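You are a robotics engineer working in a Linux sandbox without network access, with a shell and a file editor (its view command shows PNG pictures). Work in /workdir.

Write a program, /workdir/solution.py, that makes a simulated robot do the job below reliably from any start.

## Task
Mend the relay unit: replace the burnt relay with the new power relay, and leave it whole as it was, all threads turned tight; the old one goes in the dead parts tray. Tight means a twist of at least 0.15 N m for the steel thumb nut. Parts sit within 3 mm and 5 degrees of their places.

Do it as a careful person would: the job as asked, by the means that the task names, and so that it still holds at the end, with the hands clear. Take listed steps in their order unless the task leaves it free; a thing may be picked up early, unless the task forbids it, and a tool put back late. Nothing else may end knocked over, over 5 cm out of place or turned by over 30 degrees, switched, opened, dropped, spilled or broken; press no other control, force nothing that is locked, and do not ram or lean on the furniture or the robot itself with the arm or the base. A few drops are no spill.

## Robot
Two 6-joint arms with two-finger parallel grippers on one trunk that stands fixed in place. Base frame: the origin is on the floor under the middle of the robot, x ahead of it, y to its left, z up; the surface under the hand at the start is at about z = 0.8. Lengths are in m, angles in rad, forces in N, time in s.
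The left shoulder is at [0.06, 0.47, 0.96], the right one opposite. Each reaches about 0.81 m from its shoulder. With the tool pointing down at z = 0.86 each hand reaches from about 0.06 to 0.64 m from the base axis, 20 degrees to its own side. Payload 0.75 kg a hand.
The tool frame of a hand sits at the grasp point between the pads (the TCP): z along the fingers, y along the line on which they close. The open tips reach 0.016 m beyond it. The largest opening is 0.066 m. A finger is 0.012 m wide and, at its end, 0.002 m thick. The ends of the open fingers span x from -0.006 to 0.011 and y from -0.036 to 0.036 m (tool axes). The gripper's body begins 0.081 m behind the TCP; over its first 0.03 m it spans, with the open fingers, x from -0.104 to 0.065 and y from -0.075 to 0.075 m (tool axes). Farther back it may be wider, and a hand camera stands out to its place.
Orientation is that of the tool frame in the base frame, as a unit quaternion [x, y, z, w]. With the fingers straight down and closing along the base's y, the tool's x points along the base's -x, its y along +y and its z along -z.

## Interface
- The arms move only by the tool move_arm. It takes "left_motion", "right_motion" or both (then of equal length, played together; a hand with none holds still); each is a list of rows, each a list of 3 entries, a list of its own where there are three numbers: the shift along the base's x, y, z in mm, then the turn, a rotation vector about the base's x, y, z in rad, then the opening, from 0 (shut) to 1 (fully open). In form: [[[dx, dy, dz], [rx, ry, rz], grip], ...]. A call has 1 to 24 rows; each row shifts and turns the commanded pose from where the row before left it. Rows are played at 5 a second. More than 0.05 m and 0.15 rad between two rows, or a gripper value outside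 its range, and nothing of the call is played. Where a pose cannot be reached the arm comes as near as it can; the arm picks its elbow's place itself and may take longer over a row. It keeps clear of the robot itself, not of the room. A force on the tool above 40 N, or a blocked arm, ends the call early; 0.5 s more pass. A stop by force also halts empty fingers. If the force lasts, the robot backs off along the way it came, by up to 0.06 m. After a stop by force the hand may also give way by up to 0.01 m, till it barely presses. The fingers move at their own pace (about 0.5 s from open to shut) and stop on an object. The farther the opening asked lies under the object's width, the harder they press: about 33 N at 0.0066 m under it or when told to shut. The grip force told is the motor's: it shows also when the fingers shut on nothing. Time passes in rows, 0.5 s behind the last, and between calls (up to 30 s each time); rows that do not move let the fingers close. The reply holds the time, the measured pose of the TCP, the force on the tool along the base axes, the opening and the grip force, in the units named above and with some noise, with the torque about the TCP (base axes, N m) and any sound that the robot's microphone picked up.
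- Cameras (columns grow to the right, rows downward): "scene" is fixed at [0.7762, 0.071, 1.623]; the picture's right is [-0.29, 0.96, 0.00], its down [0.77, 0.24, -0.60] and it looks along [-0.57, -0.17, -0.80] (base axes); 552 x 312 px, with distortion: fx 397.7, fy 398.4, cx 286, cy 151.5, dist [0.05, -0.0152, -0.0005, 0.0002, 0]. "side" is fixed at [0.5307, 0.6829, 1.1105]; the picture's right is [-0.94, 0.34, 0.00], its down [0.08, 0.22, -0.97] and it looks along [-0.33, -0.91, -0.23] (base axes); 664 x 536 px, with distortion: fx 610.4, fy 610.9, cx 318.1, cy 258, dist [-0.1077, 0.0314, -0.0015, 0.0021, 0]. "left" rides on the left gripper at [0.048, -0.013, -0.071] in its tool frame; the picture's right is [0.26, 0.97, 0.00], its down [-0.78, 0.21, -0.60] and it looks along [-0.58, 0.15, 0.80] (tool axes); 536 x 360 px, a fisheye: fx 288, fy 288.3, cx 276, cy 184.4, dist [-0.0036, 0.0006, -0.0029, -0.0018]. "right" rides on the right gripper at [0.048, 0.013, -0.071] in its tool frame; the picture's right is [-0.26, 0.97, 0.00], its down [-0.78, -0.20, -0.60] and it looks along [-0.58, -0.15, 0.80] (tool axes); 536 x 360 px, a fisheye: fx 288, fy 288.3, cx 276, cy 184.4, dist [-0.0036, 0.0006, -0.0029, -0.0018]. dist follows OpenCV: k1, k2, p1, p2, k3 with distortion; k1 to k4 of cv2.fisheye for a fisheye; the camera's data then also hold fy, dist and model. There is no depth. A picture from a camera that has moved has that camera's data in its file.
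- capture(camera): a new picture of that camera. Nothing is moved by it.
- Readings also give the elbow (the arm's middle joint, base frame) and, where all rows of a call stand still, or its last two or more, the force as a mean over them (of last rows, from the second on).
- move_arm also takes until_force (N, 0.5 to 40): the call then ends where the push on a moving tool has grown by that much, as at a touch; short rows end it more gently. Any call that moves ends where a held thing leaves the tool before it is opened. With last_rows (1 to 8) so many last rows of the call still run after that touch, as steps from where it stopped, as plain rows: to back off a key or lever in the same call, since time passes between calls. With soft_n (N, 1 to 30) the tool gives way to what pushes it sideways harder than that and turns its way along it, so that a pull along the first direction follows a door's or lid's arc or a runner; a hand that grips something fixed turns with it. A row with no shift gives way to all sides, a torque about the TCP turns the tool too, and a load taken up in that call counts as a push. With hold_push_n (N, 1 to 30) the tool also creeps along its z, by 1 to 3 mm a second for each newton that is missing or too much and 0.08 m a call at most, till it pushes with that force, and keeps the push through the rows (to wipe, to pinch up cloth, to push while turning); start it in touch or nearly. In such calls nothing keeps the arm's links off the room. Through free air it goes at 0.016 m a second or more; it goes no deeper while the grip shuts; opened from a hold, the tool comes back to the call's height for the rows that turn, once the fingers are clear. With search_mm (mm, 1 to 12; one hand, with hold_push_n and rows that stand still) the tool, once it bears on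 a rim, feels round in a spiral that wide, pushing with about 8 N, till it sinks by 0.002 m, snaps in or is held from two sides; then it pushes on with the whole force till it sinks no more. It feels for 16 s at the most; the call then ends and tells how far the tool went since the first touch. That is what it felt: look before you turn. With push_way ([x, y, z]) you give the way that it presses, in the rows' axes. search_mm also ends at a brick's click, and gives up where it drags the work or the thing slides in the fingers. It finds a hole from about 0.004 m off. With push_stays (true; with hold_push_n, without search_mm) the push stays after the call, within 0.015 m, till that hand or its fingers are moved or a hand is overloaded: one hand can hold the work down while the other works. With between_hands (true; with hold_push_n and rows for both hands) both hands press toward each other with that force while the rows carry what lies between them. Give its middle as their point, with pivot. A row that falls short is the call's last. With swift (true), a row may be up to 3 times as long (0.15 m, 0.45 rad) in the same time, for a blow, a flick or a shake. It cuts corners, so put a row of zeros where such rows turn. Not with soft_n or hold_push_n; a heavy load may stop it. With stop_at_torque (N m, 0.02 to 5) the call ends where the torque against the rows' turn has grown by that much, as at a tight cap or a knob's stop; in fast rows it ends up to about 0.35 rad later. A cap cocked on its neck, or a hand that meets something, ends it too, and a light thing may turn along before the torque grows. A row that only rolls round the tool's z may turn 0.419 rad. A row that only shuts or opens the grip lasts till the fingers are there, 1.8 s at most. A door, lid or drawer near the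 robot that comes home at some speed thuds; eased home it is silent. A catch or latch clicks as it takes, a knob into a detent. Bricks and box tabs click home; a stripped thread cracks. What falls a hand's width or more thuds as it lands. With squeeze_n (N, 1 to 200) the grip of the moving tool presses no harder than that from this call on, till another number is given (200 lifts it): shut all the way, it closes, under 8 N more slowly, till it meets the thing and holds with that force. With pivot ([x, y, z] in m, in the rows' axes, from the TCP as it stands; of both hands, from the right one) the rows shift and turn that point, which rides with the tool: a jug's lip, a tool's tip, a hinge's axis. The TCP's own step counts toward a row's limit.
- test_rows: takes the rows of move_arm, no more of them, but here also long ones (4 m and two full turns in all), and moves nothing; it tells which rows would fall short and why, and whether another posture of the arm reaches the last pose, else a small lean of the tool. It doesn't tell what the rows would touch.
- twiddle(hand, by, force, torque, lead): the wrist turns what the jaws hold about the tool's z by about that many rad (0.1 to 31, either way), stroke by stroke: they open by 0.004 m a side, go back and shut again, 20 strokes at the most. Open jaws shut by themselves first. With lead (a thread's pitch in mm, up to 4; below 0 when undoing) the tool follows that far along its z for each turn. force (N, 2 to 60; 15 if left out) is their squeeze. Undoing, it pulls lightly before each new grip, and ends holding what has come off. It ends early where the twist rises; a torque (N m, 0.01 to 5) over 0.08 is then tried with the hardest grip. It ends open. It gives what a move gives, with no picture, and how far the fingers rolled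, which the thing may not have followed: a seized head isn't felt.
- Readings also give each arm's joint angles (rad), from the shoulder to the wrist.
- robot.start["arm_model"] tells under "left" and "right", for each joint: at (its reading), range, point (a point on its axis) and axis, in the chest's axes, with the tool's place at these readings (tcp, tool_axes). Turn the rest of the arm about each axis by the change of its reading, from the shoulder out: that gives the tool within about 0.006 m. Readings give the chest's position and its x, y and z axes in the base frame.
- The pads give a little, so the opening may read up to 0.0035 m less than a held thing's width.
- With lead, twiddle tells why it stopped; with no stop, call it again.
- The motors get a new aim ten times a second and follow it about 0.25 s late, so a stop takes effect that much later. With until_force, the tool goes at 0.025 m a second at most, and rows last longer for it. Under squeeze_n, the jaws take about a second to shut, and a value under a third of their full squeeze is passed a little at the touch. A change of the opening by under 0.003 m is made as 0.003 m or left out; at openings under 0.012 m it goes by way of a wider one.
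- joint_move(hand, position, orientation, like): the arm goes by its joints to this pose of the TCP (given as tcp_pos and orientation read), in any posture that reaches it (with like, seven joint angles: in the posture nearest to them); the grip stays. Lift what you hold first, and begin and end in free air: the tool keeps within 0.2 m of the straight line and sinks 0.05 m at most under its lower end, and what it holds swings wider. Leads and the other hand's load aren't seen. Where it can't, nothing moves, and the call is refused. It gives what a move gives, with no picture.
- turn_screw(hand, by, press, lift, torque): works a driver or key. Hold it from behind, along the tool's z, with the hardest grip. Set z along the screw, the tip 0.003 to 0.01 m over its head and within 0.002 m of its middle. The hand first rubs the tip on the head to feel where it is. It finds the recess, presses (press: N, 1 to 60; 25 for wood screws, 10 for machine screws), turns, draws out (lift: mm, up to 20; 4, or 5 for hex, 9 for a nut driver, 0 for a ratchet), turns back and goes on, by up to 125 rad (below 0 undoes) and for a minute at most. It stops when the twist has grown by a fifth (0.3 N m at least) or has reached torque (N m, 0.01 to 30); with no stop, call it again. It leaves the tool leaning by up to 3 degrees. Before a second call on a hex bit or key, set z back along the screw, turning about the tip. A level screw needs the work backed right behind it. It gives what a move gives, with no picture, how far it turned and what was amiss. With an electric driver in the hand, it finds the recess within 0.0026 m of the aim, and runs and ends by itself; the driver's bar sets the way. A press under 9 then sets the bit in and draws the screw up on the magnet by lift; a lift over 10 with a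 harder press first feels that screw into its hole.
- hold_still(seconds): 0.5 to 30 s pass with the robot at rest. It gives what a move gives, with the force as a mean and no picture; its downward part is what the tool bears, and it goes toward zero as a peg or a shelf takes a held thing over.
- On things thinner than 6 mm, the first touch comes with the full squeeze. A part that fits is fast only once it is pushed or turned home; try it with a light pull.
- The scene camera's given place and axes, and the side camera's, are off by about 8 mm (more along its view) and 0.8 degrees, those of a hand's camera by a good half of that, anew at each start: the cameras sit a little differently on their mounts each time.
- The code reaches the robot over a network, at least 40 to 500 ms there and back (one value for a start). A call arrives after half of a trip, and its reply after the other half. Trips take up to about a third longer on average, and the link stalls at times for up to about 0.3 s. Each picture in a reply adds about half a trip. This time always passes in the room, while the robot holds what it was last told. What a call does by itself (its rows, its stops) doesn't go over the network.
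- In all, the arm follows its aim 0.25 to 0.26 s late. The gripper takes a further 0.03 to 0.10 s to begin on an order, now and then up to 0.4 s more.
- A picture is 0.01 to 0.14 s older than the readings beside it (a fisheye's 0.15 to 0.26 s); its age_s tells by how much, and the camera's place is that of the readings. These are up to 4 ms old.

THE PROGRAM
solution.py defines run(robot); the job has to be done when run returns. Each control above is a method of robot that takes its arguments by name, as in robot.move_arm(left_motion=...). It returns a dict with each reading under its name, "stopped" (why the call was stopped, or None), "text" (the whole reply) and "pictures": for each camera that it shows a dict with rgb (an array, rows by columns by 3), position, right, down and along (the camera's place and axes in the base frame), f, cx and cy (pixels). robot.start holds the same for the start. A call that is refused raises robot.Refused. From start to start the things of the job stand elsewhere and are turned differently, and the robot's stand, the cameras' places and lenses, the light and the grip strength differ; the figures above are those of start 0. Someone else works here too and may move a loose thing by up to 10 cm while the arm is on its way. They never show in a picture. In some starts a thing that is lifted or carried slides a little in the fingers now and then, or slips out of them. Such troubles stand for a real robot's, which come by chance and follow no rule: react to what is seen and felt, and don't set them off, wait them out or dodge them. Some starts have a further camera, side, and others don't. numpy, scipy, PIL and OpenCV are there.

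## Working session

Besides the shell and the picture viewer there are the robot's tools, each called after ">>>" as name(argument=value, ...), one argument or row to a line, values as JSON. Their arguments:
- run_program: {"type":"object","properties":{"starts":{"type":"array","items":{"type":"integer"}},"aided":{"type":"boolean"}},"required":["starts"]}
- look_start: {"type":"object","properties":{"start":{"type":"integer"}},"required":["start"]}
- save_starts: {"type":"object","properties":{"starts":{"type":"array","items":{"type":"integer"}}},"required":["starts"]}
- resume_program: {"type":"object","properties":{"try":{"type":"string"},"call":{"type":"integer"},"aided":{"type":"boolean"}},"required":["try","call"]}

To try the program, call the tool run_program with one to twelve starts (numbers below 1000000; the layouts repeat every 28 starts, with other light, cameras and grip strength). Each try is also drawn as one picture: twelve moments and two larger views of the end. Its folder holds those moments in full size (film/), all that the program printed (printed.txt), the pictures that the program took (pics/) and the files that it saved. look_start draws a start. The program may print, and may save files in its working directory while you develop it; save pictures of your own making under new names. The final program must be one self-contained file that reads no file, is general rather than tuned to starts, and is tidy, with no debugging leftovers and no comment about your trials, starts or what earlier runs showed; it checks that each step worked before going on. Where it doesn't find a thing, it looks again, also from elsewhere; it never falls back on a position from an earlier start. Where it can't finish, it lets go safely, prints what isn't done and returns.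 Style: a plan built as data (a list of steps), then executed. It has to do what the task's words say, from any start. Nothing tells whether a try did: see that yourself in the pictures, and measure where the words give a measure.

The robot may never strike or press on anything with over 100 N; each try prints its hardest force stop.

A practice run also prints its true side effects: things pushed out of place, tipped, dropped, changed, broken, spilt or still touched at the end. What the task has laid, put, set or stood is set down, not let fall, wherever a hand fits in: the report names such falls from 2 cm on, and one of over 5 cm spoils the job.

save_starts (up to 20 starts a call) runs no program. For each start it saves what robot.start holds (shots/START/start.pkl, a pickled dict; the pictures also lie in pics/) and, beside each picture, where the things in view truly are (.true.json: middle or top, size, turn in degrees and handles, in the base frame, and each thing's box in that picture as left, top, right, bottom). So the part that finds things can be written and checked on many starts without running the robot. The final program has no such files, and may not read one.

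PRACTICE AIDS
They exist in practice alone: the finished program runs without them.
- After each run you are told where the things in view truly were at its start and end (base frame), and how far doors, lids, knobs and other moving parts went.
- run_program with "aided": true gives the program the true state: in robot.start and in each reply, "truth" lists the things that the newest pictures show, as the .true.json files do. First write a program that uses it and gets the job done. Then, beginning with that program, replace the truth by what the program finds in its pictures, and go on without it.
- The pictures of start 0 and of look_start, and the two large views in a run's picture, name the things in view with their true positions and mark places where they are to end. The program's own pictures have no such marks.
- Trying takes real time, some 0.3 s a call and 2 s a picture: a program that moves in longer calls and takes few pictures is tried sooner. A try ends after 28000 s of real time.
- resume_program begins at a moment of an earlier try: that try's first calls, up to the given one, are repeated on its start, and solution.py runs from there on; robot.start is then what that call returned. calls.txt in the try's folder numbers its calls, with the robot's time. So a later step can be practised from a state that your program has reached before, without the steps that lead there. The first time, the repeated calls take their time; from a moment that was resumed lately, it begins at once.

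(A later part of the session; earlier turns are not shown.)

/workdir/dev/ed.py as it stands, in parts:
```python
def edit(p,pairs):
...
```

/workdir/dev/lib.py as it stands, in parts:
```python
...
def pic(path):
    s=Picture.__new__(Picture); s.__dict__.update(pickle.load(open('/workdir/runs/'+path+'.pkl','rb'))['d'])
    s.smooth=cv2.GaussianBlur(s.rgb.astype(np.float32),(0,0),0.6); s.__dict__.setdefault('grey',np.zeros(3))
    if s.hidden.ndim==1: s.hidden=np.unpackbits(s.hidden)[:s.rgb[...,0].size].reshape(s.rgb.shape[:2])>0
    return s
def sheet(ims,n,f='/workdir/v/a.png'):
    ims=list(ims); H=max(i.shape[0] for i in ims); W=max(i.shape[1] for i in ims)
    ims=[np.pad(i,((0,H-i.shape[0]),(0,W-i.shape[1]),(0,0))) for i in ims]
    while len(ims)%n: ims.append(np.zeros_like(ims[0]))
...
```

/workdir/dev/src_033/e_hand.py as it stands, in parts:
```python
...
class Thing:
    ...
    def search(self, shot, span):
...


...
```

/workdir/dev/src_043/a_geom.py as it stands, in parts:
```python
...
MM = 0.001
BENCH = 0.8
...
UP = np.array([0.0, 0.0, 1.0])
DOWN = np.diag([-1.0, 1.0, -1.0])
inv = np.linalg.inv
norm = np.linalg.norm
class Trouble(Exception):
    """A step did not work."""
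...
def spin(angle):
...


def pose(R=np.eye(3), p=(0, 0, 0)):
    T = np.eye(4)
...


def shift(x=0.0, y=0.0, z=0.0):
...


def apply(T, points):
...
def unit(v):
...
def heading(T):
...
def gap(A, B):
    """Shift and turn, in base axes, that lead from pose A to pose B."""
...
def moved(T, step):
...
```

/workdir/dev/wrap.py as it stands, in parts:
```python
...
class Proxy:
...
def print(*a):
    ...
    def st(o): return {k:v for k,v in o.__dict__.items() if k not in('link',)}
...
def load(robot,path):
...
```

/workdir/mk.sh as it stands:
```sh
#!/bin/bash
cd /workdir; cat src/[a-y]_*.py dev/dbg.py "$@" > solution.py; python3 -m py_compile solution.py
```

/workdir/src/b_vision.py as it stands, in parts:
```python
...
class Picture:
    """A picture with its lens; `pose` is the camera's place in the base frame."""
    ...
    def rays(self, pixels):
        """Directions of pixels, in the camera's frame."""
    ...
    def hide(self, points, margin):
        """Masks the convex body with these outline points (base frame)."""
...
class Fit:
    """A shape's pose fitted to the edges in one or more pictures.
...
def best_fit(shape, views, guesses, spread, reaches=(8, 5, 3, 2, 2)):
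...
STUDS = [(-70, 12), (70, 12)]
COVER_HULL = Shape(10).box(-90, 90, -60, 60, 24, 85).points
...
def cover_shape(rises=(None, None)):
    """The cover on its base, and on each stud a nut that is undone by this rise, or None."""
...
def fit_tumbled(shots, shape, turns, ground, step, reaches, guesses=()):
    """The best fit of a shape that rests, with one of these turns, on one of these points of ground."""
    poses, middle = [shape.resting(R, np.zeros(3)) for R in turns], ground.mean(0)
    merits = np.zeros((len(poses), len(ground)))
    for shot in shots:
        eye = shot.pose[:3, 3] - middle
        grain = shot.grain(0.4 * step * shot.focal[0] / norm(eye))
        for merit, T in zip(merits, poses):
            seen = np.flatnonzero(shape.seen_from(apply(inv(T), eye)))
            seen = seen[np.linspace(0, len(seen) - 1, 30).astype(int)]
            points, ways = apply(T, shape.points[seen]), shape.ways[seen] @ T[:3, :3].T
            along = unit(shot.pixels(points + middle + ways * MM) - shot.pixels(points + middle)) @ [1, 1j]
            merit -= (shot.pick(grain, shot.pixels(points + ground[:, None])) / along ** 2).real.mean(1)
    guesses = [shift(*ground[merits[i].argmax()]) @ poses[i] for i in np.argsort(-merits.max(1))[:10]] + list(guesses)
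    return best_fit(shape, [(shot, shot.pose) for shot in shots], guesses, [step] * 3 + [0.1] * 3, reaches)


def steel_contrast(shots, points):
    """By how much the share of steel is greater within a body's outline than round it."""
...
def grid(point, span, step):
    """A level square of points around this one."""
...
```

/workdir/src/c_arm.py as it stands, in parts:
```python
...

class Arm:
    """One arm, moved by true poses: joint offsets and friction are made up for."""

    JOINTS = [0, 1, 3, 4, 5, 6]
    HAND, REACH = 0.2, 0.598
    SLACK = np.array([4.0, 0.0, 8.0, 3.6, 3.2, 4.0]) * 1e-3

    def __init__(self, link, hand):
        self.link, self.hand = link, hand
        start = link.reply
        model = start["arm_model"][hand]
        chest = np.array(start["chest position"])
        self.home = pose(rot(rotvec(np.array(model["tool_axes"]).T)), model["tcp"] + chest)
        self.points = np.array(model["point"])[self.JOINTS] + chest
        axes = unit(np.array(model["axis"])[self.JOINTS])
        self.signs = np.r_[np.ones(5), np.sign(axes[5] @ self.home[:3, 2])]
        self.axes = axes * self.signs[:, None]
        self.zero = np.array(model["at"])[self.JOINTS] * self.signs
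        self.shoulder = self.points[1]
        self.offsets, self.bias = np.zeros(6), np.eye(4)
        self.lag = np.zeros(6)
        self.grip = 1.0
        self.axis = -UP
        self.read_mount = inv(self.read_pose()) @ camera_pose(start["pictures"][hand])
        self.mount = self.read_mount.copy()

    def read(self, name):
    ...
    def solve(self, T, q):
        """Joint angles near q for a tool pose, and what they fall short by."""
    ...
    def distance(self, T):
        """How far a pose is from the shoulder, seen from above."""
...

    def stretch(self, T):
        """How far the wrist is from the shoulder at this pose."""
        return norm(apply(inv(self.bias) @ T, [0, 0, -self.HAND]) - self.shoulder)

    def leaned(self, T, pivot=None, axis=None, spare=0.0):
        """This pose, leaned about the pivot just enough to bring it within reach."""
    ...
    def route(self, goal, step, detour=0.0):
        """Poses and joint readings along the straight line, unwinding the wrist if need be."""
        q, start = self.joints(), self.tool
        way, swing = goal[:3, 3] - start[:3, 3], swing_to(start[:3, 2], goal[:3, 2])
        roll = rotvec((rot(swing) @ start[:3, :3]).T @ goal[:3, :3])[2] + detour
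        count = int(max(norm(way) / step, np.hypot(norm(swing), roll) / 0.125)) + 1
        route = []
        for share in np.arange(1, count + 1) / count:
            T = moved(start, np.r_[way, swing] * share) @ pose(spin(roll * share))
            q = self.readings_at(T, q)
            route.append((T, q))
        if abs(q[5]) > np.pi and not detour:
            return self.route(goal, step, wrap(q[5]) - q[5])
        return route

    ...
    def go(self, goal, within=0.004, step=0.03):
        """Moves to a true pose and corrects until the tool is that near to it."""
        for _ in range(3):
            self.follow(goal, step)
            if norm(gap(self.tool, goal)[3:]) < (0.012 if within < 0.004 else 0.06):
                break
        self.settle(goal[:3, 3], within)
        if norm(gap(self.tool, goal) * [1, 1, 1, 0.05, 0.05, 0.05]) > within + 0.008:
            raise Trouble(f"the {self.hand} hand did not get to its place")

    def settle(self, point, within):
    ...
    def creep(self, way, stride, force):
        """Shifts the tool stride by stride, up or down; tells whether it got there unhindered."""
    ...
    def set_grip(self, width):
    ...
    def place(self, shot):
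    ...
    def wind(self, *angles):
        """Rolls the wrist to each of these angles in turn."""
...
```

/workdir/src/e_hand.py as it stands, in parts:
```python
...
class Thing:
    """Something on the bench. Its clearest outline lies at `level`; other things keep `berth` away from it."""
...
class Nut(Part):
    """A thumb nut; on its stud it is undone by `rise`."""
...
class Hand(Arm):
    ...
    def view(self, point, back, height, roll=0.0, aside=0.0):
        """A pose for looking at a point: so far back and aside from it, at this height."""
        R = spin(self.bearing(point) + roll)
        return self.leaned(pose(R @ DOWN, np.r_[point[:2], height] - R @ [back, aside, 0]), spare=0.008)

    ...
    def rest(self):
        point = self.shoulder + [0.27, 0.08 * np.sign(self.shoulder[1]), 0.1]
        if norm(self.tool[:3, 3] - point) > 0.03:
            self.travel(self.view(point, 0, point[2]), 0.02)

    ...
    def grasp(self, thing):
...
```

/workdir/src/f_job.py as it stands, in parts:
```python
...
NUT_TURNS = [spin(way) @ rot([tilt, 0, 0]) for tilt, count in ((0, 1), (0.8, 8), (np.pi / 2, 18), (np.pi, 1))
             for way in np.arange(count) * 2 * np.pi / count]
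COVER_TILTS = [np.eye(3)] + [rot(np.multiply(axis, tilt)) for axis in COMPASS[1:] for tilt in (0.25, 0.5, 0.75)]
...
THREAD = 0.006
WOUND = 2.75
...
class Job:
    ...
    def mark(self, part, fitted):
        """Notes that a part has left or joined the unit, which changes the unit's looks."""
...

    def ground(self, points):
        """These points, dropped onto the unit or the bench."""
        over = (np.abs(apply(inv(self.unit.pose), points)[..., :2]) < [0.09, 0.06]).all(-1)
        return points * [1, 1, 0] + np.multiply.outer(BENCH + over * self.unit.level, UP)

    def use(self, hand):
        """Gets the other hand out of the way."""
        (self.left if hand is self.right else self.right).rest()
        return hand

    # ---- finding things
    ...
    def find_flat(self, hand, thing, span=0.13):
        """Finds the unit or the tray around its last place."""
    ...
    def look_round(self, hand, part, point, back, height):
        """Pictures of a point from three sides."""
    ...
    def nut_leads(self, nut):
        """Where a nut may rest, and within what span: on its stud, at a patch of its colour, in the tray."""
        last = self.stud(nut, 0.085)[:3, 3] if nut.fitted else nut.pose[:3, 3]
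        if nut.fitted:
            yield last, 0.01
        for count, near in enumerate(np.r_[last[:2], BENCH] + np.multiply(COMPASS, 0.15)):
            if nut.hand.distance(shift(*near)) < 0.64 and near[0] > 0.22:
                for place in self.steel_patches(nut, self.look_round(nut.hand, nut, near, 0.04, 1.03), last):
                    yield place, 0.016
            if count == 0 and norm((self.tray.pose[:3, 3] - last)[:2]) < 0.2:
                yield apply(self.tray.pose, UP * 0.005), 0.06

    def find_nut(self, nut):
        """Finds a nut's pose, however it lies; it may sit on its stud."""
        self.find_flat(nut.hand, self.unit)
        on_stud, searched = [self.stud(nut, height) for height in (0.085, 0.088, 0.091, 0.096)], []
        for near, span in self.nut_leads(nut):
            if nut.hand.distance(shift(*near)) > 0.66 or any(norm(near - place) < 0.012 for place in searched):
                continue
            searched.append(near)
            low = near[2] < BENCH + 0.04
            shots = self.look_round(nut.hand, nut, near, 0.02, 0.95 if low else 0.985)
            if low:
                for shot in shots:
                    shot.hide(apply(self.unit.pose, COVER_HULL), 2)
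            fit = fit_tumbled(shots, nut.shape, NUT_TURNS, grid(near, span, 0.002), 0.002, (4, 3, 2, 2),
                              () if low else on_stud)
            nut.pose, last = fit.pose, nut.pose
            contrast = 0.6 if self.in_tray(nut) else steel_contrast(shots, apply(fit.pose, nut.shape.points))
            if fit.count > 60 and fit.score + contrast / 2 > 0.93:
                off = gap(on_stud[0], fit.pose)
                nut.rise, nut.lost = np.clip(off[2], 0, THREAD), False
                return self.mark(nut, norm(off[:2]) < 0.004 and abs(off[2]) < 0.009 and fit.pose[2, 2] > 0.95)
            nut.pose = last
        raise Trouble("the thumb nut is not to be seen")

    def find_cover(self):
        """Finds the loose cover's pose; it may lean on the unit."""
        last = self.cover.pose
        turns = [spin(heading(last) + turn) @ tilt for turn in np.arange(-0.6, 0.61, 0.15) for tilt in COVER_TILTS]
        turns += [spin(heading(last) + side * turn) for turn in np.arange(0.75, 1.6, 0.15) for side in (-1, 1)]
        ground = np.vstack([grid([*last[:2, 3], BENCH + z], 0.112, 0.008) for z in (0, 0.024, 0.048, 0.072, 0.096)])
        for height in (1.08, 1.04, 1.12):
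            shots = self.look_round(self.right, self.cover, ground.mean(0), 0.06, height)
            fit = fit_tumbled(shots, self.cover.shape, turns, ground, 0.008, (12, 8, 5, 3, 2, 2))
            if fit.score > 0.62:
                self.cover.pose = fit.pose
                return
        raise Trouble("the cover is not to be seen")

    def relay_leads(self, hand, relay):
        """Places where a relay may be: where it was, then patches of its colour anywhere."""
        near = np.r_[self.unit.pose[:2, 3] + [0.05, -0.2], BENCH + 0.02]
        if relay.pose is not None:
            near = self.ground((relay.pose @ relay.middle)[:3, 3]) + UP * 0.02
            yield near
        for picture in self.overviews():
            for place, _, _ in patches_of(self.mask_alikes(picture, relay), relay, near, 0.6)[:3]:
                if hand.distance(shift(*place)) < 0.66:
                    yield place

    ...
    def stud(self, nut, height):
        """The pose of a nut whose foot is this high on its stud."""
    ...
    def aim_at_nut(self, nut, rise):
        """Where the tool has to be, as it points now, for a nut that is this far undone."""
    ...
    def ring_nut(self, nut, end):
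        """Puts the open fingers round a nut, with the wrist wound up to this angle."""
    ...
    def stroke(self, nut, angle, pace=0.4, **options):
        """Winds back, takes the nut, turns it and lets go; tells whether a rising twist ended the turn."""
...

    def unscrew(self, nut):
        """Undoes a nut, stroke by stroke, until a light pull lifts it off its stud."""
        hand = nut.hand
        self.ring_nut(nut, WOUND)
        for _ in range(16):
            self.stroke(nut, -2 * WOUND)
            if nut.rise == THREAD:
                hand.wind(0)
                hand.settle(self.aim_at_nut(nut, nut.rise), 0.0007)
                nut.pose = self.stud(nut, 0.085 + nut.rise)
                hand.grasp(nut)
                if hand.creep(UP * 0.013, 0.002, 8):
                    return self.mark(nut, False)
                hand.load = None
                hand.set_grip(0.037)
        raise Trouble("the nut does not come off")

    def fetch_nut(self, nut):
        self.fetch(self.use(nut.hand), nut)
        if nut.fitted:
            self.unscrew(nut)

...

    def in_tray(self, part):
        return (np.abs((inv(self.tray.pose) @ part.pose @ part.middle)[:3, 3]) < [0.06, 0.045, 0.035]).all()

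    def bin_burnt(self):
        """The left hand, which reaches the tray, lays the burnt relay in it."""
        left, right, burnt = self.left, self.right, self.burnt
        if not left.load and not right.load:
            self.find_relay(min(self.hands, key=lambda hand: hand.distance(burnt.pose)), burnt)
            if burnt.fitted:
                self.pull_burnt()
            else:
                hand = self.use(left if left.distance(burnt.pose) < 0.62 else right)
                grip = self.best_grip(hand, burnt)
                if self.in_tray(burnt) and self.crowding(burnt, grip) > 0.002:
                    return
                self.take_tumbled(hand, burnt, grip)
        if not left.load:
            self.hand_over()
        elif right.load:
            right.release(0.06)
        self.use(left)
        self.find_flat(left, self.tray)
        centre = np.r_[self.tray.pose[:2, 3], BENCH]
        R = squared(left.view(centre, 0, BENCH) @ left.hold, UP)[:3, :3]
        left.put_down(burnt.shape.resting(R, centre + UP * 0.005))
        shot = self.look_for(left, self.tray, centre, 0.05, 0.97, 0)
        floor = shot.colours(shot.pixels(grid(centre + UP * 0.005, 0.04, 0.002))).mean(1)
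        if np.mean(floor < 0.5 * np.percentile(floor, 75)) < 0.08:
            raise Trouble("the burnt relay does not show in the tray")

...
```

View /workdir/v/a.png

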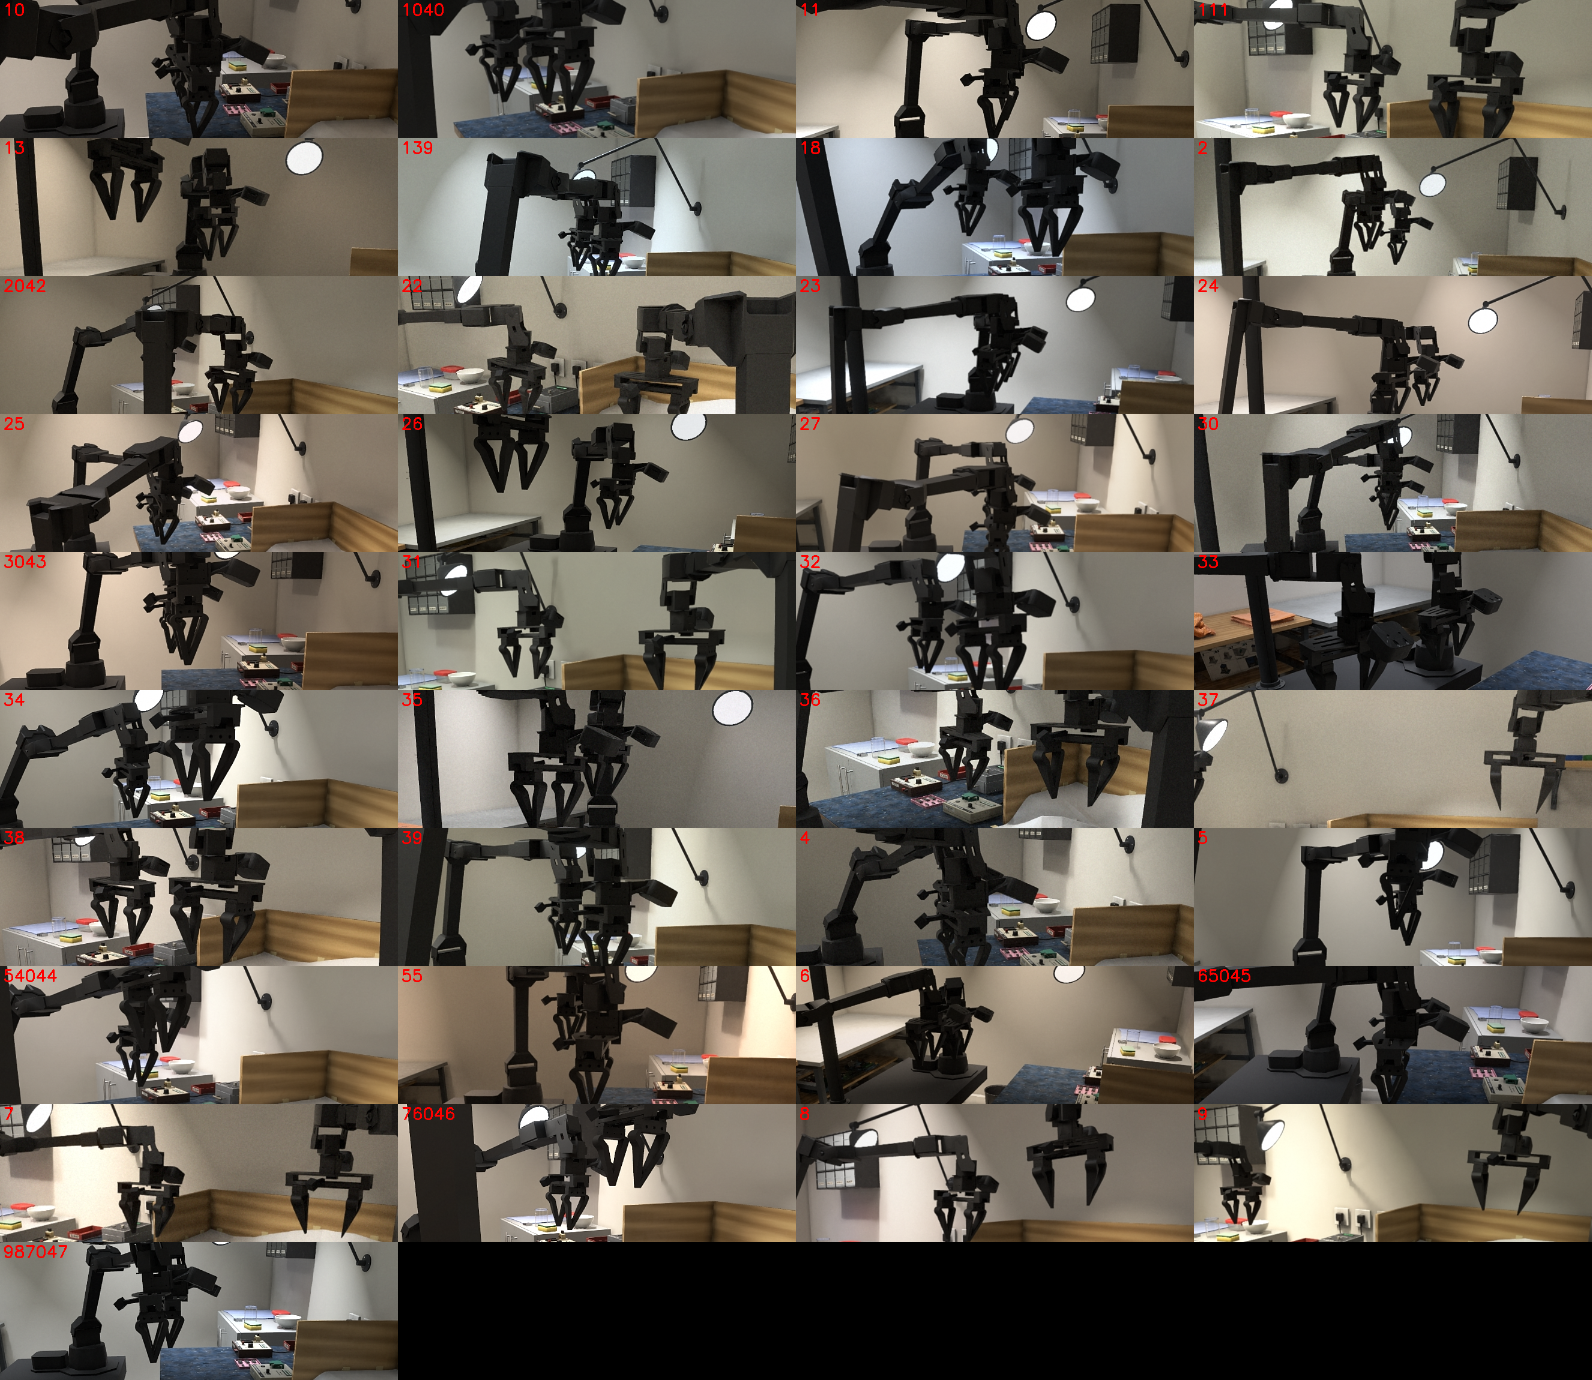

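```bash
cd /workdir && python3 - <<'E'
exec(open('dev/lib.py').read())
import json
def ray(n,px):
    d=pickle.load(open('shots/%d/start.pkl'%n,'rb'))['pictures']['side']; s=Picture(d); return s.pose[:3,3],s.pose[:3,:3]@s.rays(np.array(px,float))[0],s.focal[0]
R=[ray(27,(373,28)),ray(55,(403,2)),ray(111,(142,22)),ray(139,(312,70))]
A=sum(np.eye(3)-np.outer(r,r) for e,r,f in R); b=sum((np.eye(3)-np.outer(r,r))@e for e,r,f in R); p=np.linalg.solve(A,b)
print(p,[norm(np.cross(p-e,r)).round(3) for e,r,f in R],'radius',26*norm(p-R[0][0])/R[0][2])
import glob
for n in list(range(28)):
    T=sum([json.load(open(f)) if isinstance(json.load(open(f)),list) else json.load(open(f)).get('things',[]) for f in glob.glob('shots/%d/pics/*.true.json'%n)],[])
    t=[x for x in T if x['name']=='edge connector adapter']
    print(n,t and t[0].get('centre',t[0]),end='; ')
E
```

```text
[0.44 0.59 1.28] [np.float64(0.007), np.float64(0.012), np.float64(0.006), np.float64(0.01)] radius 0.0613387812078596
0 [0.6, -0.049, 0.804]; 1 [0.65, -0.048, 0.804]; 2 [0.55, -0.048, 0.804]; 3 [0.55, 0.002, 0.804]; 4 [0.65, -0.099, 0.804]; 5 [0.55, 0.102, 0.804]; 6 []; 7 [0.55, 0.002, 0.804]; 8 [0.55, 0.001, 0.804]; 9 []; 10 [0.6, 0.001, 0.804]; 11 [0.6, 0.102, 0.804]; 12 [0.6, -0.049, 0.804]; 13 [0.55, -0.049, 0.804]; 14 [0.55, 0.002, 0.804]; 15 [0.55, -0.099, 0.804]; 16 [0.55, 0.001, 0.804]; 17 [0.6, 0.051, 0.804]; 18 []; 19 [0.65, -0.049, 0.804]; 20 [0.55, -0.049, 0.804]; 21 [0.6, 0.002, 0.804]; 22 [0.65, -0.049, 0.804]; 23 [0.55, 0.002, 0.804]; 24 [0.55, 0.001, 0.804]; 25 [0.65, 0.001, 0.804]; 26 [0.55, -0.049, 0.804]; 27 []; 
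```

```bash
cd /workdir && python3 - <<'E'
exec(open('dev/lib.py').read())
import glob,json
ims=[]
for f in sorted(glob.glob('shots/*/pics/000_side.json')):
    d=json.load(open(f)); n=int(f.split('/')[1])
    if d['position'][1]>0:
        im=cv2.imread(f[:-4]+'png')[:300,:,::-1].copy(); cv2.putText(im,str(n),(5,25),0,0.9,(255,0,0),2); ims.append(cv2.resize(im,None,fx=0.6,fy=0.6))
sheet(ims[:12],4)
E
```

```text
(no output)
```

View /workdir/v/a.png

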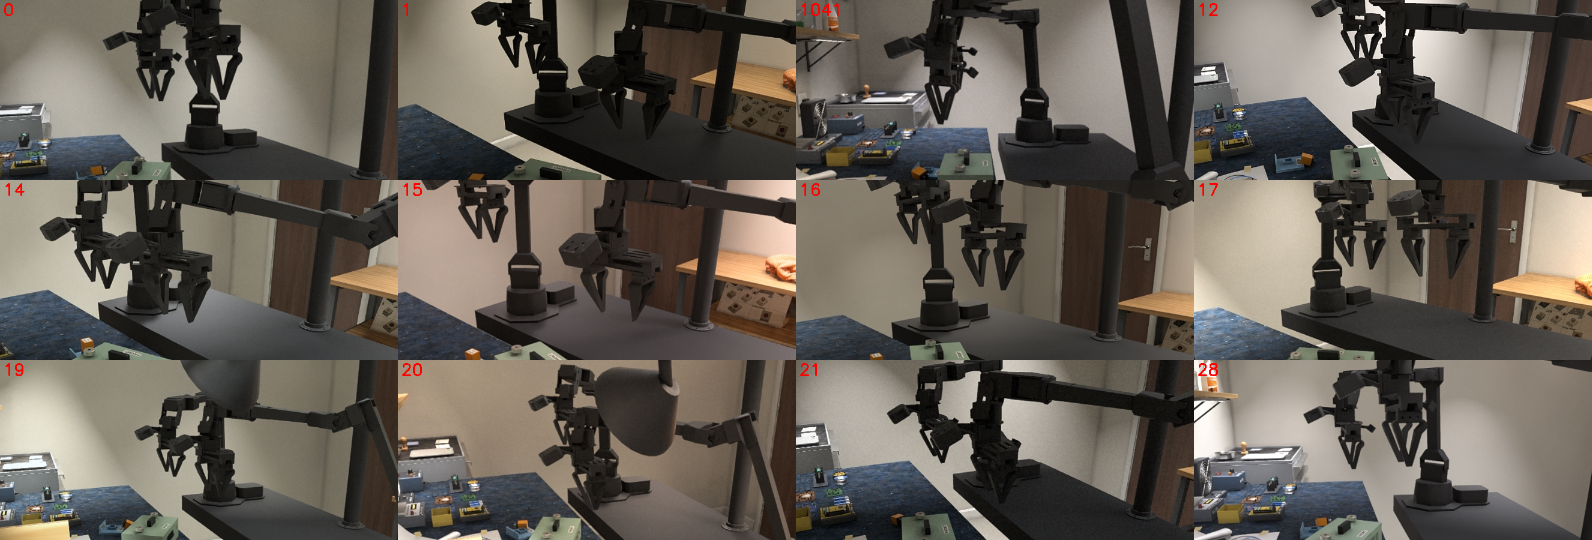

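```bash
cd /workdir && cp -r src dev/src_045 && python3 - <<'E'
exec(open('dev/ed.py').read())
edit('src/b_vision.py',[("""    return best_fit(shape, [(shot, shot.pose) for shot in shots], guesses, [step] * 3 + [0.1] * 3, reaches)
""","""    fits = [Fit(shape, [(shot, shot.pose) for shot in shots], T, [step] * 3 + [0.1] * 3, reaches) for T in guesses]
    return max(fits, key=lambda fit: fit.score ** 2 * fit.count)
""")])
edit('src/f_job.py',[(("    def ground(self, points):","    def use(self, hand):"),'''    def ground(self, points):
        """These points, dropped onto the bench, the tray's floor, the holder's plate or the unit."""
        heights = np.full(np.shape(points)[:-1], BENCH)
        for thing, size, level in ((self.tray, [0.065, 0.05], 0.005), (self.holder, 0.04, 0.009),
                                   (self.unit, [0.09, 0.06], self.unit.level)):
            if thing.pose is not None:
                heights[(np.abs(apply(inv(thing.pose), points)[..., :2]) < size).all(-1)] = BENCH + level
        return points * [1, 1, 0] + np.multiply.outer(heights, UP)

''')])
E
sed -n '/def ground/,/def use/p' src/f_job.py; cat dev/ed.py; grep -n "COVER_HULL" src/b_vision.py; grep -n "def cover_shape" -A22 src/b_vision.py; cat src/a_geom.py | sed -n 1,30p
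```

```text
    def ground(self, points):
        """These points, dropped onto the bench, the tray's floor, the holder's plate or the unit."""
        heights = np.full(np.shape(points)[:-1], BENCH)
        for thing, size, level in ((self.tray, [0.065, 0.05], 0.005), (self.holder, 0.04, 0.009),
                                   (self.unit, [0.09, 0.06], self.unit.level)):
            if thing.pose is not None:
                heights[(np.abs(apply(inv(thing.pose), points)[..., :2]) < size).all(-1)] = BENCH + level
        return points * [1, 1, 0] + np.multiply.outer(heights, UP)

    def use(self, hand):
def edit(p,pairs):
    p='/workdir/'+p; s=open(p).read()
    for a,b in pairs:
        if isinstance(a,tuple):
            assert s.count(a[0])==1,(p,a[0],s.count(a[0]))
            i=s.index(a[0]); j=s.index(a[1],i) if a[1] else len(s); s=s[:i]+b+s[j:]
        else:
            assert s.count(a)==1,(p,a,s.count(a)); s=s.replace(a,b)
    open(p,'w').write(s)
310:COVER_HULL = Shape(10).box(-90, 90, -60, 60, 24, 85).points
427:                return (merit * picture.silhouette(apply(T, COVER_HULL))).sum()
446:            corners = np.rint(picture.project(apply(guess, COVER_HULL)) / 2 + 40).astype(np.int32)
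314:def cover_shape(rises=(None, None)):
315-    """The cover on its base, and on each stud a nut that is undone by this rise, or None."""
316-    shape = Shape().box(-90, 90, -60, 60, 24, 85).rect(-22, 22, -50, -38, 85.2)
317-    shape.rect(-23, 23, -6.2, 6.2, 104.8).rect(-23.5, 23.5, -6.2, 6.2, 85.1)
318-    shape.block(-23, 23, -6, 6, 85, 104.6).block(-90, 90, -60, 60, 0, 25)
319-    for (x, y), rise in zip(STUDS, rises):
320-        if rise is None:
321-            shape.ring(x, y, 85.1, 4).drum(x, y, 85, 97, 3)
322-        else:
323-            top = 99.9 + rise / MM
324-            shape.ring(x, y, top, 11.6).ring(x, y, top, 3.3).drum(x, y, 85, top, 11.6)
325-    return shape
326-
327-
328-def nut_shape():
329-    shape = Shape(1.5).drum(0, 0, 5, 15, 11.6).drum(0, 0, 0, 5, 7.1)
330-    for z, radius in ((15, 11.6), (15, 3.4), (4.8, 11.8), (4.8, 7.1), (0, 7.2), (0, 3.3)):
331-        shape.ring(0, 0, z, radius)
332-    return shape
333-
334-
335-def tray_shape():
336-    shape = Shape().rect(-65, 65, -50, 50, 24).rect(-65, 65, -50, 50, 0)
"""Mends the relay unit: nuts off, cover off, relays swapped, cover on, nuts tight."""
from itertools import product

import cv2
import numpy as np
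from scipy.ndimage import map_coordinates
from scipy.optimize import least_squares
from scipy.spatial.transform import Rotation

MM = 0.001
BENCH = 0.8
HANDS = ("right", "left")
UP = np.array([0.0, 0.0, 1.0])
DOWN = np.diag([-1.0, 1.0, -1.0])
inv = np.linalg.inv
norm = np.linalg.norm


class Trouble(Exception):
    """A step did not work."""


# ---------------------------------------------------------------- geometry

def rot(vector):
    return Rotation.from_rotvec(vector).as_matrix()


def rotvec(R):
    return Rotation.from_matrix(R).as_rotvec()
```

```bash
cd /workdir && python3 - <<'E'
exec(open('dev/ed.py').read())
old=open('dev/src_045/f_job.py').read(); i=old.index("    def ground(self"); j=old.index("    def use(self")
edit('src/f_job.py',[(("    def ground(self, points):","    def use(self, hand):"),old[i:j]),
(("    def find_nut(self, nut):","    def find_cover(self):"),'''    def match_nut(self, nut, shots, near, span):
        """A nut's pose around a place on the cover, or else on or a little over the bench; None if there is none."""
        if near[2] > BENCH + 0.04:
            ground, guesses = grid(near, span, 0.002), [self.stud(nut, z * MM) for z in (85, 88, 91, 96)]
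        else:
            ground, guesses = np.vstack([grid(near + UP * z * MM, span, 0.002) for z in (0, 5, 10)]), []
            for shot in shots:
                shot.hide(apply(self.unit.pose, COVER_HULL), 2)
        fit = fit_tumbled(shots, nut.shape, NUT_TURNS, ground, 0.002, (4, 3, 2, 2), guesses)
        middle = (fit.pose @ nut.middle)[:3, 3]
        contrast = 0.6 if self.in_tray(middle) else steel_contrast(shots, apply(fit.pose, nut.shape.points))
        if fit.count > 60 and fit.score + contrast / 2 > 0.93 and middle[2] > self.ground(middle)[2]:
            return fit.pose

    def find_nut(self, nut):
        """Finds a nut's pose, however it lies; it may sit on its stud."""
        self.find_flat(nut.hand, self.unit)
        searched = []
        for near, span in self.nut_leads(nut):
            if nut.hand.reaches(near) and all(norm(near - place) > 0.012 for place in searched):
                searched.append(near)
                shots = self.look_round(nut.hand, nut, near, 0.02, max(near[2] + 0.1, 0.95))
                T = self.match_nut(nut, shots, near, span)
                if T is not None:
                    off = gap(self.stud(nut, 0.085), T)
                    nut.pose, nut.rise, nut.lost = T, np.clip(off[2], 0, THREAD), False
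                    return self.mark(nut, norm(off[:2]) < 0.004 and abs(off[2]) < 0.009 and T[2, 2] > 0.95)
        raise Trouble("the thumb nut is not to be seen")

'''),
("            if nut.hand.distance(shift(*near)) < 0.64 and near[0] > 0.22:\n","            if nut.hand.reaches(near):\n"),
("yield apply(self.tray.pose, UP * 0.005), 0.06","yield self.tray.pose[:3, 3], 0.06"),
("                if hand.distance(shift(*place)) < 0.66:\n","                if hand.reaches(place):\n"),
(("    def in_tray(self, part):","    def bin_burnt"),'''    def in_tray(self, point):
        return (np.abs(apply(inv(self.tray.pose), point)) < [0.06, 0.045, 0.035]).all()

'''),
("if self.in_tray(burnt) and self","if self.in_tray((burnt.pose @ burnt.middle)[:3, 3]) and self"),
(("    def unscrew(self, nut):","    def fetch_nut"),'''    def lift_off(self, nut):
        """Tries a light pull on a nut; tells whether it has come off its stud."""
        hand = nut.hand
        hand.wind(0)
        hand.settle(self.aim_at_nut(nut, nut.rise), 0.0007)
        nut.pose = self.stud(nut, 0.085 + nut.rise)
        hand.grasp(nut)
        if hand.creep(UP * 0.013, 0.002, 8):
            return True
        hand.load = None
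        hand.set_grip(0.037)
        return False

    def unscrew(self, nut):
        self.ring_nut(nut, WOUND)
        for _ in range(16):
            if nut.rise > THREAD - 0.0006 and self.lift_off(nut):
                return self.mark(nut, False)
            self.stroke(nut, -2 * WOUND)
        raise Trouble("the nut does not come off")

'''),
])
edit('src/c_arm.py',[
('''    def stretch(self, T):''','''    def reaches(self, point):
        """Whether the hand can work over this point of the bench."""
        return self.distance(shift(*point)) < 0.66 and point[0] > 0.215

    def stretch(self, T):'''),
("            T = moved(start, np.r_[way, swing] * share) @ pose(spin(roll * share))\n","            T = ducked(moved(start, np.r_[way, swing] * share) @ pose(spin(roll * share)))\n"),
('''        """Moves to a true pose and corrects until the tool is that near to it."""
''','''        """Moves to a true pose and corrects until the tool is that near to it."""
        goal = ducked(goal)
'''),
("class Arm:\n",'''def ducked(T):
    """This pose of a tool, low enough for its arm to pass under the lamp at the bench's left end."""
    x, y, z = T[:3, 3]
    return shift(z=min(0.955 + 3 * max(0.33 - x, 0) + 1.5 * max(0.3 - y, 0) - z, 0)) @ T


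class Arm:
'''),
])
edit('src/e_hand.py',[("self.shoulder + [0.27, 0.08 * np.sign(self.shoulder[1]), 0.1]","self.shoulder + [0.24, 0.08 * np.sign(self.shoulder[1]), 0.08]"),
("return self.leaned(pose(R @ DOWN, np.r_[point[:2], height] - R @ [back, aside, 0]), spare=0.008)","place = np.r_[point[:2], height] - R @ [back, aside, 0]\n        return self.leaned(pose(R @ DOWN, np.maximum(place, [0.24, -1, 0])), spare=0.008)")])
E
grep -n "arm would meet the robot" runs/04[035]_*/log.txt | cut -d: -f1 | uniq -c; grep -B8 -m1 "would meet the robot" runs/045_start9/log.txt | cut -c1-200
cat > dev/t_nut.py <<'E'
exec(open('dev/lib.py').read())
import re,glob,sys
from multiprocessing import Pool
class J(Job):
    def __init__(s): pass
class H:
    def bearing(s,p): return 0.
def one(a):
    d,k,line=a; shots=[pic('%s/p%03d'%(d,j)) for j in (k-2,k-1,k)]; s=shots[2]; g=s.ground
    c=pickle.load(open('runs/%s/c03.pkl'%d,'rb')); job=J(); job.unit=Thing('u',None,0.085,0); job.unit.pose=s.unit; job.tray=Thing('t',None,0,0); job.tray.pose=c['things'][1]['pose']
    near=(g.min(0)+g.max(0))/2; near[2]=g[:,2].min(); span=(g[:,0].max()-g[:,0].min())/2
    if near[2]<0.84: near[2]=0.8
    nut=Nut(min(STUDS,key=lambda st:norm(apply(s.unit,[st[0]*MM,st[1]*MM,0])[:2]-near[:2]))); nut.hand=H()
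    global fit_tumbled
    last={}
    def ft(*a):
        last['f']=FT(*a); return last['f']
    fit_tumbled=ft
    T=job.match_nut(nut,shots,near,span); f=last['f']
    tr=[t for t in s.truths if 'nut' in t['name']]; p=apply(f.pose,[0,0,0.0075]); t=min(tr,key=lambda t:norm(t['centre'][:2]-near[:2])) if tr else None
    present=t is not None and np.abs(t['centre'][:2]-near[:2]).max()<span+0.004
    tilt=np.degrees(np.arccos(np.clip(f.pose[2,2],-1,1)))
    right=t is not None and norm((p-t['centre'])[:2])<0.023 and abs(p[2]-t['centre'][2])<0.004 and abs(tilt-t['tilt'])<15
    return d[4:],k,present,T is not None,right,'%.2f/%d c%.2f'%(f.score,f.count,steel_contrast(shots,apply(f.pose,nut.shape.points))),np.round(p*1000),round(tilt),t and (t['centre'],t['tilt'])
FT=fit_tumbled
jobs=[]
for f in sorted(sum([glob.glob('runs/%s_start*/log.txt'%r) for r in sys.argv[1:]],[])):
    for l in open(f):
        m=re.match(r'   sight p(\d+) thumb',l)
        if m: jobs.append((f.split('/')[1],int(m[1]),l))
R=Pool(os.cpu_count()).map(one,jobs)
print(len(R),'good',sum(r[3] and r[4] for r in R))
for r in R:
    if r[3] and not r[4]: print('FALSE',*r)
for r in R:
    if r[2] and not r[3]: print('MISS',*r)
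E
time python3 dev/t_nut.py 045
```

```text
      9 runs/045_start3/log.txt
      7 runs/045_start9/log.txt
   sight p061 thumb nut 0.54/200 contrast 0.43 [286.2 -189.3 896.8] tilt 89 head 99 T[358 -324 817 y-45.0 t0] #348 t540
   sight p064 thumb nut 0.38/130 contrast 0.17 [332.1 -175.6 895.1] tilt 88 head -80 T[358 -324 817 y-45.0 t0] #358 t558
   sight p067 thumb nut 0.43/168 contrast -0.13 [572.7 -306.9 810.4] tilt 85 head 144 T[475 -447 807 y-84.0 t0] #368 t579
   sight p070 thumb nut 0.44/173 contrast -0.02 [587.2 -480.9 812.3] tilt 86 head 1 T[475 -447 807 y-84.0 t0] #378 t599
   sight p073 thumb nut 0.52/202 contrast 0.43 [534.1 -517.7 812.5] tilt 92 head 79 T[475 -447 807 y-84.0 t0] #388 t619
   sight p076 thumb nut 0.09/19 contrast 0.00 [335.9 -83.2 811.5] tilt 83 head 18 T[358 -324 817 y-45.0 t0] #397 t636
   sight p082 thumb nut 0.41/145 contrast 0.20 [327.1 -175.7 895.8] tilt 93 head 100 T[358 -324 817 y-45.0 t0] #417 t675
   sight p085 thumb nut 0.18/24 contrast 0.00 [277.6 -103.3 812.8] tilt 91 head -142 T[358 -324 817 y-45.0 t0] #427 t695
   !! #429 t703 ["right hand out of reach, approached as far as the arm can: row 6 (row 6: the arm would meet the robot's body; short by 0.013 m and"]
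276 good 79
FALSE start13 131 False True False 0.79/303 c0.35 [ 359. -287.  810.] 83 ([0.349, -0.306, 0.817], 0)
FALSE start23 161 False True False 0.57/191 c0.88 [ 386. -257.  807.] 177 None
FALSE start27 56 False True False 0.76/305 c0.91 [396. 471. 808.] 179 None
FALSE start27 254 False True False 0.66/237 c0.57 [ 370. -237.  812.] 93 ([0.422, -0.206, 0.817], 0)
MISS start13 156 True False False 0.58/208 c0.44 [ 361. -285.  812.] 91 ([0.349, -0.306, 0.817], 0)
MISS start22 44 True False False 0.55/216 c0.02 [504.  97. 818.] 169 ([0.503, 0.096, 0.816], 90)
MISS start22 66 True False False 0.54/186 c0.24 [414. 145. 814.] 86 ([0.503, 0.096, 0.816], 90)
MISS start22 82 True False False 0.61/238 c0.31 [419. 121. 812.] 93 ([0.503, 0.096, 0.816], 90)
MISS start22 101 True False False 0.50/199 c0.31 [447. 191. 813.] 90 ([0.503, 0.096, 0.816], 90)
MISS start23 41 True False True 0.51/136 c0.76 [321. -41. 893.] 1 ([0.326, -0.045, 0.892], 0)
MISS start23 84 True False True 0.50/134 c0.77 [321. -41. 892.] 4 ([0.326, -0.045, 0.892], 0)
MISS start27 66 True False True 0.55/207 c0.55 [398. 617. 812.] 96 ([0.403, 0.606, 0.812], 90)
MISS start3 69 True False True 0.50/180 c0.82 [ 329. -461.  813.] 89 ([0.33, -0.458, 0.812], 90)
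MISS start3 103 True False True 0.52/191 c0.81 [ 329. -462.  813.] 90 ([0.33, -0.458, 0.812], 90)
MISS start5 90 True False True 0.58/155 c0.67 [ 398. -478.  808.] 5 ([0.405, -0.483, 0.807], 0)
MISS start5 204 True False True 0.59/157 c0.55 [288. -92. 893.] 3 ([0.299, -0.097, 0.892], 0)
real	1m12.517s
user	2m15.346s
sys	0m3.081s
```

```bash
cd /workdir && python3 - <<'E'
exec(open('dev/ed.py').read())
edit('src/e_hand.py',[("        return self.leaned(pose(R @ DOWN, np.maximum(place, [0.24, -1, 0])), spare=0.008)","        place[0] += max(0.23 - self.distance(shift(*place)), 0)\n        return self.leaned(pose(R @ DOWN, place), spare=0.008)")])
edit('src/f_job.py',[
('''"""A nut's pose around a place on the cover, or else on or a little over the bench; None if there is none."""''','''"""The merit and the pose of the best match for a nut around a place on the cover or the bench."""'''),
(("        contrast = 0.6 if self.in_tray(middle)","    def find_cover(self):"),'''        contrast = 0.45 if self.in_tray(middle) else steel_contrast(shots, apply(fit.pose, nut.shape.points))
        return (fit.score + contrast) * (fit.count > 60 and middle[2] > self.ground(middle)[2]), fit.pose

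    def find_nut(self, nut):
        """Finds a nut's pose, on its stud or however it lies; the longer the search, the poorer a match will do."""
        self.find_flat(nut.hand, self.unit)
        searched, matches = [], []
        for near, span in self.nut_leads(nut):
            if nut.hand.reaches(near) and all(norm(near - place) > 0.012 for place in searched):
                shots = self.look_round(nut.hand, nut, near, 0.02, max(near[2] + 0.1, 0.95))
                searched.append(near)
                matches.append(self.match_nut(nut, shots, near, span))
                merit, T = max(matches, key=lambda match: match[0])
                if merit > max(1.27 - 0.025 * len(searched), 1.08):
                    off = gap(self.stud(nut, 0.085), T)
                    nut.pose, nut.rise, nut.lost = T, np.clip(off[2], 0, THREAD), False
                    return self.mark(nut, norm(off[:2]) < 0.004 and abs(off[2]) < 0.009 and T[2, 2] > 0.95)
        raise Trouble("the thumb nut is not to be seen")

''')])
edit('dev/t_nut.py',[("T=job.match_nut(nut,shots,near,span); f=last['f']","M,T=job.match_nut(nut,shots,near,span); f=last['f']; T=T if M>1.08 else None"),("'%.2f/%d c%.2f'%(f.score","'M%.2f %.2f/%d c%.2f'%(M,f.score"),
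("for r in R:\n    if r[3] and not r[4]","print(sorted(r[5][1:5] for r in R if r[4])[:20])\nfor r in R:\n    if r[3] and not r[4]")])
E
time python3 dev/t_nut.py 045; ls dev; grep -l "sight.*cover" runs/*/log.txt
```

```text
276 good 86
['1.11', '1.14', '1.26', '1.26', '1.27', '1.27', '1.28', '1.31', '1.32', '1.33', '1.35', '1.35', '1.39', '1.40', '1.40', '1.40', '1.41', '1.41', '1.42', '1.44']
FALSE start13 131 False True False M1.14 0.79/303 c0.35 [ 359. -287.  810.] 83 ([0.349, -0.306, 0.817], 0)
FALSE start23 137 False True False M1.13 0.60/203 c0.53 [ 409. -258.  811.] 94 ([0.383, -0.245, 0.807], 180)
FALSE start23 161 False True False M1.45 0.57/191 c0.88 [ 386. -257.  807.] 177 None
FALSE start27 56 False True False M1.67 0.76/305 c0.91 [396. 471. 808.] 179 None
FALSE start27 254 False True False M1.23 0.66/237 c0.57 [ 370. -237.  812.] 93 ([0.422, -0.206, 0.817], 0)
FALSE start27 381 False True False M1.09 0.59/203 c0.51 [ 370. -235.  811.] 94 ([0.422, -0.206, 0.817], 0)
MISS start13 156 True False False M1.02 0.58/208 c0.44 [ 361. -285.  812.] 91 ([0.349, -0.306, 0.817], 0)
MISS start22 44 True False False M1.00 0.55/216 c0.02 [504.  97. 818.] 169 ([0.503, 0.096, 0.816], 90)
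MISS start22 66 True False False M0.99 0.54/186 c0.24 [414. 145. 814.] 86 ([0.503, 0.096, 0.816], 90)
MISS start22 82 True False False M1.06 0.61/238 c0.31 [419. 121. 812.] 93 ([0.503, 0.096, 0.816], 90)
MISS start22 101 True False False M0.95 0.50/199 c0.31 [447. 191. 813.] 90 ([0.503, 0.096, 0.816], 90)
an1.py
an10.py
an11.py
an12.py
an13.py
an14.py
an15.py
an16.py
an17.py
an18.py
an19.py
an2.py
an20.py
an21.py
an22.py
an23.py
an24.py
an25.py
an26.py
an27.py
an28.py
an29.py
an3.py
an30.py
an31.py
an32.py
an33.py
an34.py
an35.py
an4.py
an5.py
an6.py
an7.py
an8.py
an9.py
base0.py
bundle.py
dbg.py
e1.py
e10.py
e11.py
e12.py
e13.py
e14.py
e15.py
e16.py
e17.py
e2.py
e20.py
e3.py
e4.py
e5.py
e6.py
e7.py
e8.py
e9.py
ed.py
he005.pkl
kin.py
lib.py
lint.py
open.pkl
pk.py
plot.py
relay_ref.pkl
res005.pkl
res005b.pkl
src_033
src_040
src_043
src_045
t_brown.py
t_flat.py
t_nut.py
t_place.py
t_refit.py
t_relay.py
truth.py
v0.py
wrap.py
x.py
x_drop.py
x_seat.py
runs/040_start11/log.txt
runs/043_start5/log.txt
real	1m5.949s
user	2m3.926s
sys	0m2.786s
```

```bash
cd /workdir && grep -h "sight.*cover" runs/04*/log.txt | cut -c1-200; cat dev/x_drop.py; python3 - <<'E'
exec(open('dev/lib.py').read())
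import re
for d in ('040_start11','043_start5'):
  for l in open('runs/%s/log.txt'%d):
    m=re.search(r'sight p(\d+) .*cover',l)
    if not m: continue
    k=int(m[1])
    try: shots=[pic('%s/p%03d'%(d,j)) for j in (k-2,k-1,k)]; s=shots[2]; g=s.ground; last=s.last
    except Exception as e: print(d,k,e); continue
    turns = [spin(heading(last) + turn) @ tilt for turn in np.arange(-0.6, 0.61, 0.15) for tilt in COVER_TILTS]
    turns += [spin(heading(last) + side * turn) for turn in np.arange(0.75, 1.6, 0.15) for side in (-1, 1)]
    f=fit_tumbled(shots,cover_shape(),turns,g,0.008,(12,8,5,3,2,2)); print(d,k,f.score,f.count,gap(f.pose,s.fit)*1000)
E
cat > dev/x.py <<'E'
E
./mk.sh dev/wrap.py dev/x.py && python3 dev/lint.py | grep -v "unused local"
```

```text
   sight p067 cover 0.87/887 [407.7 -663.2 840.4] tilt 0 head -97 T[412 -661 840 y-98.0 t0] #605 t925
   sight p073 cover 0.86/925 [410.8 -668.8 840.3] tilt 0 head -95 T[415 -667 840 y-95.0 t0] #639 t981
   sight p053 cover 0.79/849 [275.5 -21.5 874.6] tilt 5 head -91 T[287 -27 875 y-92.0 t4] #420 t667

def fling(h,way):
    step=np.r_[unit(way)*0.025,0,0,0]
    rows=[[(step[:3]/MM).tolist(),[0,0,0],0.0 if i<2 else (h.width+0.008)/0.066] for i in range(4)]+[[[0,0,0],[0,0,0],0.6]]*3
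    h.link.call('move_arm',**{h.hand+'_motion':rows}); h.load=None; h.grip=1.0
def seen(name,near):
    T=[t for t in G['job'].link.robot.seen if name in t['name']]
    return min(T,key=lambda t:norm(np.array(t['centre'][:2])-near[:2])) if T else None
def views(h,name,near,n=4):
    h.travel(h.view(near,0.09,1.03),0.02); s=h.look(); t=seen(name,near); s.truth=t; s.unit=G['job'].unit.pose; s.near=near; _keep(s); P('FELL',name,'p%03d'%s.k,t and (t['centre'],t['yaw'],t['tilt']),'from',mm(near))
    if t is None: return None
    c=np.array(t['centre'])+BIAS
    for back,roll in RELAY_VIEWS[:n]:
        h.travel(h.view(c,back,0.95,roll),0.02); s=h.look(); s.truth=t; s.unit=G['job'].unit.pose; _keep(s)
    return t
def run(robot):
    job=G['job']=load(robot,'/workdir/runs/%s/c08.pkl'%CASE); h=job.right; rng=np.random.default_rng(SEED)
    u=job.unit.pose[:3,3]; spot=np.array([0.33,u[1]-0.3,0.97]) if ON_BENCH else apply(job.unit.pose,[0.0,-0.02,0.17])
    h.travel(pose(h.tool[:3,:3],spot-[0,0.04,0]),0.01); fling(h,np.array([0,1.,0])); views(h,'burnt',spot,5)
    job.link.overview('scene'); 
    nut=job.nuts[1]; down=Shape(1.5).ring(0,0,10,11.8).ring(0,0,15,3.3).ring(0,0,15,7.2).drum(0,0,0,10,11.6); up=nut.shape
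    for k in range(N):
        h.grip=0.64
        job.approach(h,nut,lambda:h.view(nut.pose[:3,3],0,0.8+0.0195))
        h.close_in(h.view(nut.pose[:3,3],0,nut.pose[2,3]+(0.0195 if nut.shape is up else 0.018)),short=0.005); h.grasp(nut); h.slide(UP*0.02)
        a=rng.uniform(0,6.3); way=np.array([np.cos(a),np.sin(a),0]); p=np.array([0.36,-0.36,0.946])
        h.travel(h.view(p-way*0.05,0,0.946),0.01); fling(h,way)
        t=views(h,'nut',p,3 if k<2 else 0)
        if t is None: break
        if 20<t['tilt']<160:
            t=views(h,'nut',p,5); c=np.array(t['centre'])+BIAS; h.grip=0.8; ax=np.radians(t['yaw'])
            break
        nut.shape=up if t['tilt']<20 else down; nut.pose=shift(*(np.array(t['centre'][:2])+BIAS[:2]),0.798)
        job.search(h,nut,0.02)
    job.pick(h,job.relay,lambda:h.within_roll(job.relay.pose@pose(ALONG,UP*0.047)))
    spot=apply(job.unit.pose,[0.02,-0.02,0.16]); h.travel(pose(job.unit.pose[:3,:3]@ALONG,spot-[0,0.04,0]),0.01); fling(h,np.array([0,1.,0])); views(h,'power',spot,5)
CASE='033_start17'; SEED=1; N=12; ON_BENCH=True; BIAS=np.array([0.006,0,0])
040_start11 67 0.8670576735092864 887 [0. 0. 0. 0. 0. 0.]
040_start11 73 0.8596654275092936 925 [0. 0. 0. 0. 0. 0.]
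043_start5 53 0.794200187090739 849 [0. 0. 0. 0. 0. 0.]
unused globals set()
unknown attrs ['Refused', 'as_matrix', 'as_rotvec', 'capture', 'fun', 'normal', 'start', 'undistortPoints', 'uniform', 'x']
unused attrs []
long lines [500, 668] total 2086
```

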